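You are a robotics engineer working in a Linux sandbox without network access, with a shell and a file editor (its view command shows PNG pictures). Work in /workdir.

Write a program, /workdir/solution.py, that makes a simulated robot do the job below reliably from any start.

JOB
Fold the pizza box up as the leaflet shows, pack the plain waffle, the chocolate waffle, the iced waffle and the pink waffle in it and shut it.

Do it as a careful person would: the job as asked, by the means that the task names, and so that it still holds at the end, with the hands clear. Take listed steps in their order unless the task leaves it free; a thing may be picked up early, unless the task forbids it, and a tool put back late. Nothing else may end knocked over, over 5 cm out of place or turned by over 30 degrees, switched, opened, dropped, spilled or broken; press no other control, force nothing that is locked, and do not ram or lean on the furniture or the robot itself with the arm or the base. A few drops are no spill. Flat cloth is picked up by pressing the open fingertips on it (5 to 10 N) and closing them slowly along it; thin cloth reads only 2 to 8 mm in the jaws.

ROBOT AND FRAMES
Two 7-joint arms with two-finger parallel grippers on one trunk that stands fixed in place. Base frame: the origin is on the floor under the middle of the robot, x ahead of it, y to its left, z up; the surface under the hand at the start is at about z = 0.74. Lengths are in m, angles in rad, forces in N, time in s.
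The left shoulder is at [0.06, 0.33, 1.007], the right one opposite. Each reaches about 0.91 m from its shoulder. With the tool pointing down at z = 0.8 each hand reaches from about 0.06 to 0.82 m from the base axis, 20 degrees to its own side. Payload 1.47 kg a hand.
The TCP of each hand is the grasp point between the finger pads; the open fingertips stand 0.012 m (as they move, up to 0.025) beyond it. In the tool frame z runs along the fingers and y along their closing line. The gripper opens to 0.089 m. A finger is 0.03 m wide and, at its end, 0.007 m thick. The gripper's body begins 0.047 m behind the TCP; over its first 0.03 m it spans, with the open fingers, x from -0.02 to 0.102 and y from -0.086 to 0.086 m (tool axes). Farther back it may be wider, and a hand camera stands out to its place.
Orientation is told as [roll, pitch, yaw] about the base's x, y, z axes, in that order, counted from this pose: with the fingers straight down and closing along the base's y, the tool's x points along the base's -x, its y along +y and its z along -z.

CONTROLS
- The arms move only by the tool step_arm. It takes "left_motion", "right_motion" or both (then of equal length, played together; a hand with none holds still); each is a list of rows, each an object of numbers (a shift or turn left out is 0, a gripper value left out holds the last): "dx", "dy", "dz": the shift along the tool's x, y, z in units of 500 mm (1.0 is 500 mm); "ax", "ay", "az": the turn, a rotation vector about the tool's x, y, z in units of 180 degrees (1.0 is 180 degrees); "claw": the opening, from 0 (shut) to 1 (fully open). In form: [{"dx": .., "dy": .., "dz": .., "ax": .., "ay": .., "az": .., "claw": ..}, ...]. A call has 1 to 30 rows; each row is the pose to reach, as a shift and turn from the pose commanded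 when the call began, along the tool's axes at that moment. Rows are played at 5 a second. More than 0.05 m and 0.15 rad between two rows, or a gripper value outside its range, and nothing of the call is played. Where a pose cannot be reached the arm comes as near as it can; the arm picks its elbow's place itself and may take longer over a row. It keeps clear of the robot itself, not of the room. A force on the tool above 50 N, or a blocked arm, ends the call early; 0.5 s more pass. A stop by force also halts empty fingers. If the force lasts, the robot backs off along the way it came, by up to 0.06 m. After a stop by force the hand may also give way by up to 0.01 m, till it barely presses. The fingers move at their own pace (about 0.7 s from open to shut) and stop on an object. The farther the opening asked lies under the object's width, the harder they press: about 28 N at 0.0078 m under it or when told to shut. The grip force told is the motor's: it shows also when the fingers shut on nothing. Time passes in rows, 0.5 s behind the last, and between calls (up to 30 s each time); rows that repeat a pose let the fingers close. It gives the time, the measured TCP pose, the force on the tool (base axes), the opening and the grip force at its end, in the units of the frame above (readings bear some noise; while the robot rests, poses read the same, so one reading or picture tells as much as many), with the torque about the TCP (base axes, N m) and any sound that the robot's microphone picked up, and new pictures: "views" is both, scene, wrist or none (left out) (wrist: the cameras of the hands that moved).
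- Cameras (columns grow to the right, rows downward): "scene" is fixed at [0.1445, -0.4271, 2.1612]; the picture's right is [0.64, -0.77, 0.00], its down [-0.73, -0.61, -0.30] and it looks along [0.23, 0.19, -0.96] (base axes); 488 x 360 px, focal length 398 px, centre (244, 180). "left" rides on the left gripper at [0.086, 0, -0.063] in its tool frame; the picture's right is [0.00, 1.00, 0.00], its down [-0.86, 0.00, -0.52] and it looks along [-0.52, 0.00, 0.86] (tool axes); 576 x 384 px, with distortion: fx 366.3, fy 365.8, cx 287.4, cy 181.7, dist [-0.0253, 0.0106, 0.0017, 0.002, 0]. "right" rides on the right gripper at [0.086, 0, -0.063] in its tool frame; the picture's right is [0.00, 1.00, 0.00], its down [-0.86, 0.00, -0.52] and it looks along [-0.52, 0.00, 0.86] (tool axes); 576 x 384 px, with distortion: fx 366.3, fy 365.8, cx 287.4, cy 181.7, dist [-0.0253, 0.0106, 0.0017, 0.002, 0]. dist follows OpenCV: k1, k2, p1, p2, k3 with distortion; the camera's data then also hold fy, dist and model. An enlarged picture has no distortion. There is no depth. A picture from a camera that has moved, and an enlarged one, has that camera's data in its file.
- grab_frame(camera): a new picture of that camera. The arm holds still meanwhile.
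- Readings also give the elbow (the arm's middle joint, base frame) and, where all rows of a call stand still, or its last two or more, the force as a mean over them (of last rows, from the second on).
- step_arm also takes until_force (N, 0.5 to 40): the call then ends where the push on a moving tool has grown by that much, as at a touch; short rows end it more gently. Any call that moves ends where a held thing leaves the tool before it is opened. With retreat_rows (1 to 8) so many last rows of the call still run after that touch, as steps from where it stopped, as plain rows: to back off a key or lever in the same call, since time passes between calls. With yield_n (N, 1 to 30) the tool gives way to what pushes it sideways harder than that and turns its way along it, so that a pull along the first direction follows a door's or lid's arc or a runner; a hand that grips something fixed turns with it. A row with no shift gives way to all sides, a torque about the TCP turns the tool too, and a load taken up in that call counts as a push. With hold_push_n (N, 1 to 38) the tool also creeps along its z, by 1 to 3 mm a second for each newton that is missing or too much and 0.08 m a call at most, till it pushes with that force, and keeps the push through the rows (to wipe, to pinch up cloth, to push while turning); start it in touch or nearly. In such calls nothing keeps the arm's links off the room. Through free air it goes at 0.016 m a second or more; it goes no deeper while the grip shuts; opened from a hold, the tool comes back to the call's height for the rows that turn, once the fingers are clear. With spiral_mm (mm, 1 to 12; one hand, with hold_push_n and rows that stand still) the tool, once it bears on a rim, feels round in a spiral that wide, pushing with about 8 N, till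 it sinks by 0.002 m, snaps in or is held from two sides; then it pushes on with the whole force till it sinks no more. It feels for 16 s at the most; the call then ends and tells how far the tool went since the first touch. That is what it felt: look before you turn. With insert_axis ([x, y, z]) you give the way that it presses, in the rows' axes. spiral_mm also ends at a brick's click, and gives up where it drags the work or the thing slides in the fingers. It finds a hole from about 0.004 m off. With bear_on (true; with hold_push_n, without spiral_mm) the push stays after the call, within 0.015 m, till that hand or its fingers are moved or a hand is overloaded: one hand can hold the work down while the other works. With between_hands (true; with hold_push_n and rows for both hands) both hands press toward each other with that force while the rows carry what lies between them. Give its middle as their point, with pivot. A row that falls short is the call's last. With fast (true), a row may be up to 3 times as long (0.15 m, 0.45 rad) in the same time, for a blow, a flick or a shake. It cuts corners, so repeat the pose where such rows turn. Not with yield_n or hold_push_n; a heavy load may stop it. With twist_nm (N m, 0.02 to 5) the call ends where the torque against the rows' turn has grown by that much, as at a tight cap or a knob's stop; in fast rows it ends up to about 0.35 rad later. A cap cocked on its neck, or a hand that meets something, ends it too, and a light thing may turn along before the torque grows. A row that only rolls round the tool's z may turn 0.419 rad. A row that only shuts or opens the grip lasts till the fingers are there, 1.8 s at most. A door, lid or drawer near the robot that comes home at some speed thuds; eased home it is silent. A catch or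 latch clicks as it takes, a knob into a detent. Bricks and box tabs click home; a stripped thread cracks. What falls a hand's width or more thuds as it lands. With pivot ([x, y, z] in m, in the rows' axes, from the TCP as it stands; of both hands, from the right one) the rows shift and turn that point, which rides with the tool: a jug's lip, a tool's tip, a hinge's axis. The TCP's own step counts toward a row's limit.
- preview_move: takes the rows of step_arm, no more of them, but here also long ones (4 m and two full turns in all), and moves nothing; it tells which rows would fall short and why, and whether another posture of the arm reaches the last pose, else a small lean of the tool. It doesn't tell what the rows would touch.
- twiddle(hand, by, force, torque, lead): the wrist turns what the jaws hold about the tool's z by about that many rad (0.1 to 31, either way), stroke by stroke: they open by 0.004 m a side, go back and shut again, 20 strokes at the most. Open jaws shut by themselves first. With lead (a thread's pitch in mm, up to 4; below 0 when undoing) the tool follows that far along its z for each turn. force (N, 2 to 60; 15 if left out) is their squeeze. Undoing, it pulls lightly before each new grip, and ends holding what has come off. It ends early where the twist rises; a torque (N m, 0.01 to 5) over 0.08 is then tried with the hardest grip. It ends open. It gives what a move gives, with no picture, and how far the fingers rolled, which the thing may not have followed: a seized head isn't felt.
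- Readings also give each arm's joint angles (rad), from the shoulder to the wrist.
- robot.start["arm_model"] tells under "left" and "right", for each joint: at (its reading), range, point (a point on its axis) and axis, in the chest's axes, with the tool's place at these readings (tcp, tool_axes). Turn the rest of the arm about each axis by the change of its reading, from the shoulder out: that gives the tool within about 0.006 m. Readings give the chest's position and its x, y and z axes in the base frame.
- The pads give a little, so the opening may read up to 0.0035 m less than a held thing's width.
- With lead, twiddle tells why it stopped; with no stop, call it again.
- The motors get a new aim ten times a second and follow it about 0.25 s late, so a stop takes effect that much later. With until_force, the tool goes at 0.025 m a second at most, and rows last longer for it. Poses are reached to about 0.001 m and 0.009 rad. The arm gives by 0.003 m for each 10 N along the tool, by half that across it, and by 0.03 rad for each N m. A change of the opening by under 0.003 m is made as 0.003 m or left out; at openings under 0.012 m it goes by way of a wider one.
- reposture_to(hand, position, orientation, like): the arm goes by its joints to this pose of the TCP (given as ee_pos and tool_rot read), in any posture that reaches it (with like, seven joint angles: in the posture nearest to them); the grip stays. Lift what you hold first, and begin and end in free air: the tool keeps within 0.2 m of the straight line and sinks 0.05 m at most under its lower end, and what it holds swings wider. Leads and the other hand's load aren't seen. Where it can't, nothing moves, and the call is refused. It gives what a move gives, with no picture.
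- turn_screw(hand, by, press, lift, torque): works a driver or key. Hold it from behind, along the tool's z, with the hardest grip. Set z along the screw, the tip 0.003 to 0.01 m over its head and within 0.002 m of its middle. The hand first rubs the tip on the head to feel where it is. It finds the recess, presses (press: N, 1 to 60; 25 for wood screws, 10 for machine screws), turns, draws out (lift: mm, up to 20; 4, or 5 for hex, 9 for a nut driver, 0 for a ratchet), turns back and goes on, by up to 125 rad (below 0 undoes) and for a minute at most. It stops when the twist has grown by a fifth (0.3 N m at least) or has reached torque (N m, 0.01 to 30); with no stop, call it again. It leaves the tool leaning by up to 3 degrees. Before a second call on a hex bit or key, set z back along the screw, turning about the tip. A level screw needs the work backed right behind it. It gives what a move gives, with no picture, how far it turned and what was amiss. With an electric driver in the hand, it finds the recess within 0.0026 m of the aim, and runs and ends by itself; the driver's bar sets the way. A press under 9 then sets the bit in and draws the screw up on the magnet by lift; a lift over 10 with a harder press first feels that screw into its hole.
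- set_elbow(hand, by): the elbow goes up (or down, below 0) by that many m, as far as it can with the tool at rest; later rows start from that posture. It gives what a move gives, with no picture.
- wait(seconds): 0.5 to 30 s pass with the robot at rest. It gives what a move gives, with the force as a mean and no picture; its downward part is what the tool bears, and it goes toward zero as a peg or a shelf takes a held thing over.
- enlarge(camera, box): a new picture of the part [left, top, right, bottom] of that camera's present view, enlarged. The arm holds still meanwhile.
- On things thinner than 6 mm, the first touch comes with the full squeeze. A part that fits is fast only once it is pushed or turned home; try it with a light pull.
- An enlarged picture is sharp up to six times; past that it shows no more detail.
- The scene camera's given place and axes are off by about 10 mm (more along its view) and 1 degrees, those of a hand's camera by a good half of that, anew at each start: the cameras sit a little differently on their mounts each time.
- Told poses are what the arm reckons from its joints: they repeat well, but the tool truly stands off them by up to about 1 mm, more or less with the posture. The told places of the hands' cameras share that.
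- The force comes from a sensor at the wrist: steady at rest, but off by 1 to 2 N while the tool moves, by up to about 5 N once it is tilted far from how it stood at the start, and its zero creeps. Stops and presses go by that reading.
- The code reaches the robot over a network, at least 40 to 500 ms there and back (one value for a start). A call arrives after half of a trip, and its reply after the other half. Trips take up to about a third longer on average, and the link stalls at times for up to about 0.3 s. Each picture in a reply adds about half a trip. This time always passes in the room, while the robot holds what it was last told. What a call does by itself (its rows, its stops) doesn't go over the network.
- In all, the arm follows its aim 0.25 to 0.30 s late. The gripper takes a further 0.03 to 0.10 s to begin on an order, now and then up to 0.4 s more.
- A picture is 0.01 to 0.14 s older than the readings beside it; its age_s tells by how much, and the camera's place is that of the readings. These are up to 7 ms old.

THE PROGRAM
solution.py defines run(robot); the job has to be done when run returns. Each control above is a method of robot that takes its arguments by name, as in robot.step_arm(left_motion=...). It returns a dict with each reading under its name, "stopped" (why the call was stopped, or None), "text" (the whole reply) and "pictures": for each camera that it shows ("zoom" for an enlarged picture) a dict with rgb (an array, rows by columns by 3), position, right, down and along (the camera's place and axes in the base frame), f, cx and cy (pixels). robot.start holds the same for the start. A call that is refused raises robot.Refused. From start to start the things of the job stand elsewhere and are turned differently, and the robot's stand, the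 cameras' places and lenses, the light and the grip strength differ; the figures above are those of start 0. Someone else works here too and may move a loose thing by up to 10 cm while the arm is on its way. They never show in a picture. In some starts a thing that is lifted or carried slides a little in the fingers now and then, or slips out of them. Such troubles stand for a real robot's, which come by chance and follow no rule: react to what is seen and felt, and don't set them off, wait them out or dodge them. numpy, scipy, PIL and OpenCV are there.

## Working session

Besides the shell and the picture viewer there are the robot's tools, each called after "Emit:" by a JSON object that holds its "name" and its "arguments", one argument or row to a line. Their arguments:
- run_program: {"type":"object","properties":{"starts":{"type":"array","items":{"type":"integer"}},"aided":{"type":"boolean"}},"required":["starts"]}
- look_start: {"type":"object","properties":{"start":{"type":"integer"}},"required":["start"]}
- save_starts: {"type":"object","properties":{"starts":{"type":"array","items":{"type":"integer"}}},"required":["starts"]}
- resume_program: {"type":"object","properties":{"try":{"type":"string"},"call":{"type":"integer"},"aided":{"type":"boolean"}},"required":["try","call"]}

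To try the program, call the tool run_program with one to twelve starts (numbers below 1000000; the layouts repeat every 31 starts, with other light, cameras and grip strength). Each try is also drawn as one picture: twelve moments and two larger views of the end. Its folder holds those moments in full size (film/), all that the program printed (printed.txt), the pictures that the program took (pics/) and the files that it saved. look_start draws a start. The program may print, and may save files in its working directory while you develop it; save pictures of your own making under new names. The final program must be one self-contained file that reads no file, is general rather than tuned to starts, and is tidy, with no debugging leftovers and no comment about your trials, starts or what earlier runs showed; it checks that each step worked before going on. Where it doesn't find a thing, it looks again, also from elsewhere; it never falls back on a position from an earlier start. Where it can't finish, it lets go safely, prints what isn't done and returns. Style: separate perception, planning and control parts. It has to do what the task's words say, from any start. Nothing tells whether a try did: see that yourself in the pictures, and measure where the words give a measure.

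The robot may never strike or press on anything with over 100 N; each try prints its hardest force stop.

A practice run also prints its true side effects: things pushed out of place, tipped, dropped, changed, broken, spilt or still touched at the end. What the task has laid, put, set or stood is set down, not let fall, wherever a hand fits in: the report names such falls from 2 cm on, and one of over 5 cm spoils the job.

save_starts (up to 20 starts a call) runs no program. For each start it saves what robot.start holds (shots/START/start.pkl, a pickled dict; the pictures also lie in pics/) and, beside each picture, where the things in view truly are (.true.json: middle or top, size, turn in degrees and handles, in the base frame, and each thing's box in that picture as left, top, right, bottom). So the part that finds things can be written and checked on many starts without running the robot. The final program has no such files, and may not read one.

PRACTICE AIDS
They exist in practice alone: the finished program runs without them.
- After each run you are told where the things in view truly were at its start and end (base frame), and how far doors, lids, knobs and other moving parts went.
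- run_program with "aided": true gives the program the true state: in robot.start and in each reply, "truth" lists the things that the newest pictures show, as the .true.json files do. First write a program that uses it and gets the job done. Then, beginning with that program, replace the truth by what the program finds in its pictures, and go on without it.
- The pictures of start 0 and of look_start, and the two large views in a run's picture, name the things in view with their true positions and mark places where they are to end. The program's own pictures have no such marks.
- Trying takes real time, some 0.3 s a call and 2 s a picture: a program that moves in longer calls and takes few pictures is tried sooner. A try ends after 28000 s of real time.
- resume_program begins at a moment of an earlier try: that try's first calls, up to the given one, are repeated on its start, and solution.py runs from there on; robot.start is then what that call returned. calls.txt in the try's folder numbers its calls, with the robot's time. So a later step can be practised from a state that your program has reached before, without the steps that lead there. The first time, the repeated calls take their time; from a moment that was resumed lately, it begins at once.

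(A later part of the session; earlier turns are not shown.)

```bash
cd /workdir; sed -n 331,620p src/d_planning.py; cat src/x_debug.py
```

```text
    def over(lid, radius):
        return pusher(lid_point(91, lid, radius, 1.5), -45, vec(0, *(1.5 * heading(180 - lid))))

    def stop(v, height=42):
        return Way(vec(0, v, height), leaning(42, V, U), vec(0, TIP_HALF_THICKNESS, TIP))

    def tucking(ajar, radius, press=0):
        return Way(lid_point(90, 90 - ajar, radius, -20), tilted(21 - ajar, U), vec(0, -30, fingertip(60)), 60, vec(0, *(press * heading(ajar))))

    def pressing(ajar, press=0):
        return Way(lid_point(90, 90 - ajar, 160, 1.5), tilted(-8 - ajar, U), vec(0, 34, fingertip(60)), 60, UP * press)

    def backed(ways, step):
        return Stroke({"left": ways, "right": [behind.but(force=-0.8 * way.force * (1, 1, 0)) for way in ways]}, step)

    outside = lid_point(lid_rest, 0, LID_LENGTH, 0) - 30 * V
    behind = pusher(vec(0, -HALF_LENGTH - CARD / 2, 35), -50)
    return Step("shut", "right", None, [
        Stroke({"left": [stop(115, 110), stop(115), stop(109)]}, 20),
        Stroke({"right": [pusher(outside + UP * 70, -20), pusher(outside, -30), pusher(outside - UP * 35, -45)]}, 30),
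        Stroke({"right": [pusher(lid_point(lid_rest - 6, 0, 182, 1.5), -45)] + [pusher(lid_point(wall, lid, 180, 1.5), -45) for wall, lid in (
            (lid_rest + 5, 3), (50, 4), (65, 6), (80, 8)) if wall > lid_rest]}, 12),
        Stroke({"right": [over(12, 170), over(25, 140), over(35, 110), over(45, 90), over(52, 75), over(58, 70)]}, 10),
        Stroke({"left": [stop(140), stop(150, 200)]}, 40),
        Stroke({"left": [tucking(45, 235).lifted(30), tucking(45, 235)]}, 40),
        Stroke({"left": [tucking(35, 232), tucking(25, 232)]}, 12),
        Stroke({"right": [pusher(vec(0, v, z), -50) for v, z in ((-100, 100), (-135, 60), (-125, 35))] + [behind]}, 15),
        backed([tucking(15, 232)], 12),
        backed([tucking(14, 215, 1), tucking(14, 206, 4), tucking(14, 200, 6), tucking(11, 200, 6), tucking(8, 200, 5), tucking(8, 212)], 3),
        backed([pressing(8), pressing(4, 1), pressing(0, 2)], 5),
        backed([pressing(0).lifted(60)], 12),
        Stroke({"right": [behind.shifted(-30 * V), behind.shifted(vec(0, -70, 110))]}, 30)],
        {"lid": 92, "back wall": 89, "flap": 88})


def grasp(floor, lean, flip, endwise=False):
    """The jaws round a waffle, in its own frame; the hand leans away from its camera."""
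    camera_side, width = (flip * U, WAFFLE_LENGTH) if endwise else (flip * V, WAFFLE_WIDTH)
    slant = np.sin(np.radians(lean))
    return Way(camera_side * 18 * slant + UP * (floor + 3 + TIP_HALF_WIDTH * slant), leaning(lean, -camera_side, camera_side),
               vec(0, 0, fingertip(width - 4)), width)


def slots(turn):
    """Four places for waffles in the box; the two that are far from the left shoulder come first."""
    return [Frame(0, -2, turn).place(Frame(u, v, 0)) for v in (-44, 44) for u in (36.5, -36.5)]


def packing_step(turn, lean):
    ways = [slot.carry(grasp(CARD, min(lean, 10) if i > 1 else lean, -1)).shifted(-UP * TABLE_Z) for i, slot in enumerate(slots(turn))]
    return Step("packing", "left", None, [Stroke({"left": ways}, 30)], {})


# Each stage lists the forms in which it can be done, the best first. Either side may be the first to go up.
FOLDING = [*([side_step(which, lean) for lean in (36, 30)] for which in SIGN),
           *([ear_step(which, "front", lean) for lean in (0, 12)] for which in SIGN),
           [front_step()],
           *([ear_step(which, "back", 0)] for which in SIGN),
           [flap_step(lean) for lean in (26, 35, 45, 52)],
           [lid_step(True)],
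           *([wing_step(which, lean) for lean in (36, 45, 52)] for which in SIGN),
           [lid_step(False)]]
ORDERS = [FOLDING, [FOLDING[1], FOLDING[0], *FOLDING[2:]]]
PACKING = [packing_step(turn, lean) for lean in (0, 10, 20) for turn in (0, 90)]
SHUTTING = [shut_step(28, sideways) for sideways in (0, 10)]
TUCKING_FROM = 5
LID_STATES = [{"back wall": wall, "lid": lid, "flap": flap} for wall, lid, flap in (
    (89, 91, 88), (28, 0, 47), (88, 84, 75), (88, 84, 30), (86, 74, 47), (84, 60, 47), (80, 42, 47), (70, 20, 47), (50, 5, 47), (15, 0, 47))]


# Holds for sliding the box. One hand pressed on the flat blank shifts it, and it takes two to turn it;
# once a side stands, the right hand's jaws take that.
SHIFTING_HOLDS = [{"right": Way(vec(0, -10, CARD), leaning(lean, -U, U), vec(-np.sign(lean) * TIP_HALF_WIDTH, 0, fingertip(FULL_GAP)),
                                FULL_GAP, UP * 20)} for lean in (0, 18, -18)]
TURNING_HOLDS = [{"left": pin("left", 0, 60, 14, 26), "right": pin("right", u, v, 14, lean)}
                 for u, v, lean in ((0, -230, 10), (60, -230, 0), (60, -130, 0))]
SIDE_HOLDS = {which + " side": [{"right": Way(vec(s * (HALF_WIDTH + 1), -25, 28), leaning(lean, -V, side * V), TIP_MIDDLE)}
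                                for lean in (0, 20) for side in (1, -1)] for which, s in SIGN.items()}


class Stands:
    """Many frames at once, in which the box could stand."""

    def __init__(self, frames):
        self.frames = frames
        self.origins = np.array([frame.origin for frame in frames])[:, None]
        self.axes = np.array([frame.axes.T for frame in frames])

    def outer(self, points):
        return np.asarray(points) @ self.axes + self.origins

    def spare_reach(self, hand, ways):
        return spare_reach(hand, self.outer([way.tcp for way in ways]), np.array([way.axes[:, 2] for way in ways]) @ self.axes).min(axis=1)


def rim_points(folds):
    return np.concatenate([np.linspace(start, end, 8) for polygon in faces(folds)[::2] for start, end in zip(polygon, np.roll(polygon, 1, axis=0))])


def lowest_points(points):
    """The lowest point in each small column, leaving out those over the middle of the box."""
    points = points[(np.abs(points[:, 0]) > 90) | (points[:, 1] > 95) | (points[:, 1] < -340)]
    points = points[np.argsort(points[:, 2])]
    return points[np.unique(np.round(points[:, :2] / 15), axis=0, return_index=True)[1]]


class Arranger:
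    """Chooses the form of each step and where the box should stand for it, with as few drags as will do."""
    DRAG_COST = 2.0

    def __init__(self, room, stages):
        self.room, self.stages = room, stages
        self.folds = list(itertools.accumulate((forms[0].result for forms in stages), lambda a, b: {**a, **b}, initial={}))
        near = TABLE_GRID.points()[room.within_table > 0][:, 0].min()
        self.stands = Stands([Frame(*values) for values in itertools.product(
            np.arange(near + 85, near + 330, 16), np.arange(-420, 180, 20), np.arange(-35, 36, 7))])
        self.prospects = self._prospects(self.stands, 0)

    def margins(self, step, folds, stands):
        """By how much the step keeps within reach, clear of the room and on the table, at each stand."""
        ways = {hand: [way for stroke in step.strokes for way in stroke.ways.get(hand, ())] for hand in HANDS}
        ways[OTHER[step.worker]] += [step.grip] if step.grip else []
        every = ways["left"] + ways["right"]
        swept = lowest_points(np.concatenate([rim_points(folds)] + [hand_points(way, 200) for way in every]))
        borne = [ZERO, -95 * V, step.grip.point if step.grip else ZERO]
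        edges = [ZERO] + [way.point for way in every if way.point[2] < 1 and way.force[:2].any()]
        return np.min([stands.spare_reach(hand, ways[hand]) - 10 for hand in HANDS if ways[hand]] + [
            self.room.clearance(stands.outer(swept)).min(axis=1),
            (TABLE_GRID.lookup(self.room.within_table, stands.outer(borne)) - (75, 35, 25)).min(axis=1),
            np.abs(TABLE_GRID.lookup(self.room.within_table, stands.outer(edges)) - 6).min(axis=1) * 4 - 42], axis=0)

    def _costs(self, stage, stands):
        margins = np.array([self.margins(step, self.folds[stage], stands) for step in self.stages[stage]])
        costs = np.clip(15 - margins, 0, None) / 10 + 2 * np.clip(2 - margins, 0, None) + 0.3 * np.arange(len(margins))[:, None]
        step = self.stages[stage][0]
        if step.grip:
            reach = np.linalg.norm((stands.outer([step.grip.point])[:, 0] - SHOULDER[OTHER[step.worker]])[:, :2], axis=1)
            costs += np.clip(reach - step.grip_reach, 0, None) / 10
        return costs

    def _prospects(self, stands, first, known=None):
        """For each stage, the least cost of it and all later ones if the box stands so when it begins."""
        prospects = {len(self.stages): np.zeros(len(stands.frames))}
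        for stage in reversed(range(first, len(self.stages))):
            elsewhere = (known or prospects)[stage + 1].min() + self.DRAG_COST
            prospects[stage] = self._costs(stage, stands).min(axis=0) + np.minimum(prospects[stage + 1], elsewhere)
        return prospects

    def staying(self, stage, frame):
        """The cost of all that is left, if the box isn't slid before this stage."""
        return self._prospects(Stands([frame]), stage, self.prospects)[stage][0]

    def outlook(self, frame):
        """The cost of the whole job for a flat blank that lies so."""
        return min(self.staying(0, frame), self.prospects[0].min() + 2 * self.DRAG_COST)

    def form(self, stage, frame):
        return self.stages[stage][int(np.argmin(self._costs(stage, Stands([frame]))))]

    def hold_for(self, holds, frames):
        """The first of the holds that the hands can keep through these frames, if any."""
        path = Stands(frames)
        for hold in holds:
            if all(path.spare_reach(hand, [way]).min() > 8 and all(abs(lean_and_roll(hand, frames[i].carry(way))[1]) < 125 for i in (0, -1))
                   and self.room.clearance(path.outer(hand_points(way.but(gap=max(way.gap, 36)), 200))).min() > -8 for hand, way in hold.items()):
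                return hold
        return None

    def drag(self, stage, frame, folds, leave):
        """A hold and the frames through which to slide the box to a better stand, or None if it stands well enough.

        With `leave`, the box is to go some way off in any case.
        """
        staying = self.staying(stage, frame) + 12 * leave
        apart = np.array([frame.apart(goal) for goal in self.stands.frames])
        side_holds = [hold for side, holds in SIDE_HOLDS.items() if folds.get(side) for hold in holds]
        shifts = (apart[:, 1] <= 3.6) & (not side_holds)
        costs = self.prospects[stage] + apart @ (0.003, 0.01) + self.DRAG_COST * (1 if side_holds else 2 - 0.3 * shifts)
        costs[apart @ (1, 2) < (60 if leave else 12)] = np.inf
        if not side_holds and not self.hold_for(TURNING_HOLDS, [frame]):
            costs[~shifts] = np.inf
        outline = lowest_points(rim_points(folds))
        for i in np.argsort(costs)[:600]:
            if costs[i] >= staying:
                break
            goal = replace(self.stands.frames[i], turn=frame.turn) if shifts[i] else self.stands.frames[i]
            frames = [frame.toward(goal, share) for share in np.linspace(0, 1, 9)]
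            clearances = self.room.clearance(Stands(frames).outer(outline)).min(axis=1)
            if clearances.min() >= min(clearances[0], clearances[-1], 0) - 3:
                hold = self.hold_for(side_holds or (SHIFTING_HOLDS if shifts[i] else TURNING_HOLDS), frames)
                if hold:
                    return hold, frames
        return None


@dataclass(frozen=True)
class Carry:
    """How to take a waffle (see grasp), and where to set it down."""
    lean: float
    flip: int
    endwise: bool
    goal: Waffle


class Packer:
    """Chooses how the left hand takes each waffle and where it puts it."""
    APPROACH, RELEASE = 14.0, 6.0

    def __init__(self, room, box, waffles):
        self.room, self.box, self.waffles = room, box, waffles

    def headroom(self, points, name):
        """How far the points keep from the box's walls, its lid and the other waffles."""
        blocks = [(self.box.place(Frame(u, v, 0)), half) for u, v, half in (
            (101.5, 0, (2, 107, 50)), (-101.5, 0, (2, 107, 50)), (0, 103, (102, 5, 51)), (0, -104, (102, 2, 50)), (0, -250, (102, 110, 150)))]
        blocks += [(waffle.frame, (WAFFLE_WIDTH / 2, WAFFLE_LENGTH / 2, waffle.floor + WAFFLE_HEIGHT))
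                   for other, waffle in self.waffles.items() if other != name]
        return min((np.abs(frame.inner(points)) - half).max(axis=1).min() for frame, half in blocks)

    def strain(self, name, waffle, lean, flip, endwise, spread):
        """The cost of that grasp at that place, with the jaws `spread` wider; infinite where it can't be done."""
        way = waffle.frame.carry(grasp(waffle.floor, lean, flip, endwise))
        reach = min(spare_reach("left", way.tcp + UP * height, way.axes[:, 2]) for height in (0, 80))
        roll = abs(lean_and_roll("left", way)[1])
        if reach < 4 or roll > 125:
            return np.inf
        points = hand_points(way.but(gap=min(way.gap + spread, FULL_GAP)), 13)
        points = points[points[:, 2] < TABLE_Z + 260]
        room = min(self.headroom(points, name), (TABLE_GRID.lookup(self.room.from_stand, points) + 0.45 * (points[:, 2] - TABLE_Z)).min() - 10)
        return lean / 30 + max(0, roll - 90) / 30 + max(0, 15 - reach) / 10 + max(0, 2 - room) ** 2 if room > -2.5 else np.inf

    def takes(self, name, leans, endwise):
        """The ways in which that waffle can be taken: (cost, lean, flip)."""
        options = [(self.strain(name, self.waffles[name], lean, flip, endwise, self.APPROACH), lean, flip) for lean in leans for flip in (1, -1)]
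        return sorted(option for option in options if option[0] < np.inf)

    def free_slots(self, names, turn):
        """As many slots as there are names, the farthest from all other waffles."""
        others = [waffle.frame for name, waffle in self.waffles.items() if name not in names]
        frames = [self.box.place(slot) for slot in slots(turn)]
        return sorted(frames, key=lambda frame: -min([frame.apart(other)[0] for other in others], default=0))[:len(names)]

    def plan(self, names, turn):
        """The cost of packing these waffles and the carry for the first, with the free slots shared out best among them."""
        goals, leans = [Waffle(frame, CARD) for frame in self.free_slots(names, turn)], (0, 10, 20, 30)
        puts = [{lean: self.strain(names[0], goal, lean, -1, False, self.RELEASE) for lean in leans} for goal in goals]
        table = []
        for name in names:
            takes = self.takes(name, leans, False)
            table.append([min([(cost + put[lean], Carry(lean, flip, False, goal)) for cost, lean, flip in takes]
                              + [(min(20 + min(put.values()), 100), None)], key=lambda option: option[0]) for goal, put in zip(goals, puts)])
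        order = min(itertools.permutations(range(len(goals))), key=lambda order: sum(row[i][0] for row, i in zip(table, order)))
        return min(sum(row[i][0] for row, i in zip(table, order)), 1000), table[0][order[0]][1]

    def relay(self, name):
        """A carry to a free spot on the table, from where the waffle can be taken in any way."""
        takes = sorted((cost + 2 * endwise, lean, flip, endwise) for endwise in (False, True)
                       for cost, lean, flip in self.takes(name, (0, 10, 20, 30, 38, 45), endwise))
        if not takes:
            raise Trouble(f"the hand can't get at the {name} waffle")
        _, lean, flip, endwise = takes[0]
        room, start = self.room, self.waffles[name].frame.origin
        spots = TABLE_GRID.points()[::6, ::6][np.minimum.reduce([room.within_table, room.from_board, room.from_stand])[::6, ::6] > 65]
        for spot in sorted(spots, key=lambda spot: np.linalg.norm(spot - start)):
            outward = spot - SHOULDER["left"]
            if not 300 < np.linalg.norm(outward[:2]) < 660 or self.headroom(spot[None], name) < 90 or np.abs(self.box.inner(spot)).max() < 110:
                continue
            goal = Waffle(Frame(*spot[:2], angle_of(outward) + (180 if endwise else 90)), 0.0)
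            if (self.strain(name, goal, lean, -1, endwise, self.APPROACH) < np.inf
                    and min(self.strain(name, goal, 0, flip, False, self.APPROACH) for flip in (1, -1)) < 1):
                return Carry(lean, flip, endwise, goal)
        raise Trouble(f"there is no free spot for the {name} waffle")




import pickle as _pickle, traceback as _tb, glob as _glob, os as _os, time as _time
_log = open('log.txt', 'w'); _print = print
def log(*a):
    _print(*a, file=_log); _log.flush()
def print(*a):
    _print(*a); log('!!', *a)
np.set_printoptions(precision=1, suppress=True, linewidth=200)
SHORT = {'left side': 'fS', 'right side': 'nS', 'left front ear': 'fF', 'right front ear': 'nF', 'left back ear': 'fB', 'right back ear': 'nB', 'front wall': 'FW', 'wall top': 'WT', 'inner wall': 'IW', 'back wall': 'BW', 'lid': 'LID', 'left lid wing': 'fW', 'right lid wing': 'nW', 'lid flap': 'FL'}
_jl = open('joints.txt', 'w')
def print_joints(n, name, r):
    if 'left_joint angles' in r and name != 'grab_frame':
        _print(n, name, round(r['time_s']), *[f"| {np.round(np.array(r[h + '_ee_pos']) * 1000).astype(int).tolist()} {np.round(r[h + '_joint angles'], 1).tolist()} gap {r[h + '_opening'] * 1000:.1f} sq {r[h + '_grasp_force']} F {np.round(r[h + '_ft_force']).astype(int).tolist()}" for h in HANDS], file=_jl); _jl.flush()
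    if name == 'reposture_to' and n > 2: log(f'   #{n} jump')
class Spy:
    def __init__(s, robot, n=0): s.robot, s.start, s.Refused, s.n, s.t, s.truth, s.last = robot, robot.start, robot.Refused, n, 0, {}, {}; s.fresh = set()
    def __getattr__(s, name):
        def call(**kw):
            s.n += 1
            r = getattr(s.robot, name)(**kw); s.t = r.get('time_s', s.t); s.last = r
            s.truth.update({t['name']: t for t in r.get('truth') or []}); s.fresh = {t['name'] for t in r.get('truth') or []}
            print_joints(s.n, name, r)
            for line in r['text'].splitlines():
                if re.search('reach|leant|heard|left the tool|stopp|blocked|slid|slip', line) and not ('until_force' in kw and 'reach' not in line and 'leant' not in line): log(f'   #{s.n} note:', line[:200])
            return r
        return call
    def angles(s):
        return ' '.join(f'{v}={s.truth["pizza box " + k]["now"]:.0f}' for k, v in SHORT.items() if 'pizza box ' + k in s.fresh and abs(s.truth['pizza box ' + k]['now']) > 1.5
                        and not (v in ('fS', 'nS', 'fF', 'nF', 'fB', 'nB', 'FW', 'WT', 'IW') and abs(s.truth['pizza box ' + k]['now'] - 89.5) < 4.6))
    def frame(s, name='pizza box'):
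        if name not in s.truth: return None
        b = s.truth[name]; return Frame(b['centre'][0] * 1000, b['centre'][1] * 1000, wrap(b['yaw'] - 180 * (name == 'pizza box')))
def _v(f): return vec(f.x, f.y, f.turn)
def _err(f, t, period=360): return '' if t is None else np.r_[t.inner(f.origin)[:2], wrap(f.turn - t.turn, period)]
_fit = fit_box
def fit_box(views, *a, **k):
    s = _fit(views, *a, **k)
    log(f'  #{SPY.n} fit', '+'.join(v.camera for v in views[:2]), _v(s.frame), f'agr {s.agreement:.2f} err', _err(s.frame, SPY.frame()), *([np.array([s.folds[k] for k in ('back wall', 'lid', 'flap')])] if 'lid' in s.folds else [])); return s
_fw = find_waffle
def find_waffle(view, name, near, reach, box, floor=None):
    w = _fw(view, name, near, reach, box, floor); t = SPY.truth.get(name + ' waffle', {})
    log(f'  #{SPY.n} spot', name, *([_v(w.frame), w.floor, 'in box', box.inner(w.frame.origin)[:2], 'err', _err(w.frame, SPY.frame(name + ' waffle'), 180)] if w else []), t.get('centre'), t.get('tilt')); return w
_dr = drift
def drift(w, v):
    d = _dr(w, v); log('   drift', d); return d
_press = Arms.press
def _p(s, hand, grip):
    g = _press(s, hand, grip)
    if grip.force.any(): log(f'  #{SPY.n} press', hand, round(grip.force[2]), '->', round(g.force[2], 1), 'dz', round(g.point[2] - grip.point[2], 1), s.force(hand))
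    return g
Arms.press = _p
_ov = Arms.overshoot
def _o(s, hand, way):
    c = _ov(s, hand, way); log('    edge', round(c @ unit(way.force * (1, 1, 0)), 1)); return c
Arms.overshoot = _o
_Job = Job
class Job(_Job):
    def save(s, tag):
        log(f'== {tag} call {SPY.n} t={SPY.t:.0f}', SPY.angles())
        if s.room: _pickle.dump(dict(tag=tag, n=SPY.n, mounts={k: c.mount for k, c in s.cameras.items()}, woods={k: c.wood_colour for k, c in s.cameras.items()}, order=int(s.arranger.stages[0] is not FOLDING[0]), folds=s.folds, box=_v(s.box), room={k: v for k, v in s.room.__dict__.items() if k != 'board'}, board=_v(s.room.board),
                          waffles={n: (_v(w.frame), w.floor) for n, w in s.waffles.items()}, way={h: w.__dict__ for h, w in s.arms.way.items()}, sent=s.arms.sent, pos=s.arms.reading['left_ee_pos'] + s.arms.reading['right_ee_pos']), open(f'state_{tag}.pkl', 'wb'))
    def fold(s, stage): s.save(stage); _Job.fold(s, stage)
    def pack(s): s.save(12); _Job.pack(s)
    def shut(s): s.save(13); _Job.shut(s); s.save(14)
    def took(s, step):
        ok = _Job.took(s, step); log('  took', step.name, ok, '|', SPY.angles()); return ok
    def lid_opening(s):
        o = _Job.lid_opening(s); log('  opening', round(o, 1), round(s.folds['flap']), SPY.angles()); return o
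    def slide(s, hold, frames):
        log('  slide', _v(frames[0]), _v(frames[-1]), 'two' if 'left' in hold else 'press' if hold['right'].force.any() else 'pinch ' + ('far' if hold['right'].point[0] > 0 else 'near')); _Job.slide(s, hold, frames)
    def play(s, step, grip=None):
        move = s.arms.move; stage = [f for f in s.arranger.stages if f[0].name == step.name][0]
        log('  play', step.name, 'form', [x.strokes[-2] is step.strokes[-2] for x in stage].index(True), 'margin', s.arranger.margins(step, s.folds, Stands([s.box])))
        def spy(ways, *a, **k):
            r = move(ways, *a, **k)
            if k.get('push'):
                if VERBOSE: SPY.grab_frame(camera='scene')
                h = step.worker if step.worker in ways else OTHER[step.worker]; B = s.box.axes.T
                if VERBOSE or step.name == 'shut' or ways[h][-1].force.any(): log(f'    #{SPY.n}', np.round(B @ ways[h][-1].force), np.round(B @ s.arms.force(h)), np.round(B @ s.arms.force(OTHER[h])), _err(SPY.frame(), s.box) if SPY.frame() else '', SPY.angles())
            return r
        s.arms.move = spy
        try: _Job.play(s, step, grip)
        finally: s.arms.move = move
    def take(s, name, carry):
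        log('  take', name, carry.lean, carry.flip, carry.endwise, s.box.inner(carry.goal.frame.origin))
        g = _Job.take(s, name, carry); log('   gap', g.gap, s.arms.reading['left_opening'], s.arms.squeeze('left')); return g
VERBOSE = False; RESUME = TEST = None; UNTIL = 99
_run = run
def run(robot):
    global SPY
    SPY = Spy(robot)
    try:
        if not RESUME: return _run(SPY)
        st = _pickle.load(open(RESUME, 'rb')); SPY.n = st['n']
        SPY.start = {**_pickle.load(open('/workdir/shots/0/start.pkl', 'rb')), 'pictures': {}}
        job = Job(SPY); job.arms.reading = robot.start
        job.cameras = {k: Calibration(m, *([st['woods'][k]] if 'woods' in st else [])) for k, m in st['mounts'].items()}; job.folds = st['folds']; job.box = Frame(*st['box'])
        job.room = Room.__new__(Room); job.room.__dict__.update(st['room']); job.room.board = Frame(*st['board'])
        job.arms.way = {h: Way(**w) for h, w in st['way'].items()}; job.arms.sent = st['sent']
        job.waffles = {n: Waffle(Frame(*f), z) for n, (f, z) in st.get('waffles', {}).items()}
        job.arranger = Arranger(job.room, [*ORDERS[st.get('order', 0)], PACKING, SHUTTING])
        if TEST: return TEST(job)
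        for stage in range(st['tag'], min(UNTIL + 1, 12)): job.fold(stage)
        if st['tag'] <= 12 <= UNTIL: job.pack()
        if UNTIL >= 13: job.shut()
    except Exception:
        log(_tb.format_exc()[-900:])
    finally:
        log('end', SPY.t, SPY.angles())
```

```bash
cd /workdir; ls runs | tail -20; ls runs/076_start1044 | head -40; cat tmp/w15.out; cat tmp/sum.py; cat tmp/ends.py
```

```text
078_start1071
078_start1081
079_start1063
080_start1071
081_start1071
082_start1071
083_start1059
084_start1062
085_start1086
085_start1098
085_start1100
085_start1102
085_start1103
085_start1104
085_start1105
085_start1107
085_start1108
085_start1111
085_start1112
085_start1115
calls.txt
film
film.png
joints.txt
log.txt
pics
printed.txt
solution.py
state_0.pkl
state_1.pkl
state_10.pkl
state_11.pkl
state_12.pkl
state_2.pkl
state_3.pkl
state_4.pkl
state_5.pkl
state_6.pkl
state_7.pkl
state_8.pkl
state_9.pkl
import sys,re,glob,os
for r in sorted(glob.glob(f'/workdir/runs/{sys.argv[1]}_*')):
    L=open(r+'/log.txt').read(); n=int(r.split('start')[-1])
    slides=re.findall(r'slide .*\] (two|press|pinch \w+)',L); took=[t for t in re.findall(r'took (.*) (True|False)',L)]
    last={}
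    for m in re.finditer(r'spot (\w+) \[[^\]]*\] (\S+) in box \[([^\]]*)\]',L): last[m[1]]=(m[2],[round(float(x)) for x in m[3].split()])
    print(n,'L%d'%(n%31),'first',took[0][0] if took else None,'|',' '.join(s.replace('pinch ','')[0] for s in slides),'| failed',[t[0] for t in took if t[1]=='False'],'| edge',re.findall(r'edge (\S+)',L),'drift',re.findall(r'drift (\S+)',L),'jumps',L.count('jump'))
    print('     ',[v[1] if v[0]=='3.0' else v for v in last.values()],re.findall(r'opening (.*)',L)[1:], 'min agr',min(map(float,re.findall(r'agr (\S+) err [^\n]*\]\n',L.split('== 13')[0])),default=0), [l[:70] for l in re.findall(r'!! (.*)',L)][:4], L.count('left the tool'), 'TB' if 'Traceback' in L else '')
import sys,glob,cv2,numpy as np
ims=[]
for r in sorted(glob.glob(f'/workdir/runs/{sys.argv[1]}_*')):
    f=sorted(glob.glob(r+'/film/*')); 
    if len(sys.argv)>2: print(f)
    im=cv2.resize(cv2.imread(f[-1]),(480,360),interpolation=cv2.INTER_AREA); cv2.putText(im,r.split('_')[-1],(5,350),0,0.7,(0,255,255),2); ims.append(im)
while len(ims)%4: ims.append(ims[0]*0)
cv2.imwrite('/workdir/tmp/a.png',np.vstack([np.hstack(ims[i:i+4]) for i in range(0,len(ims),4)]))
```

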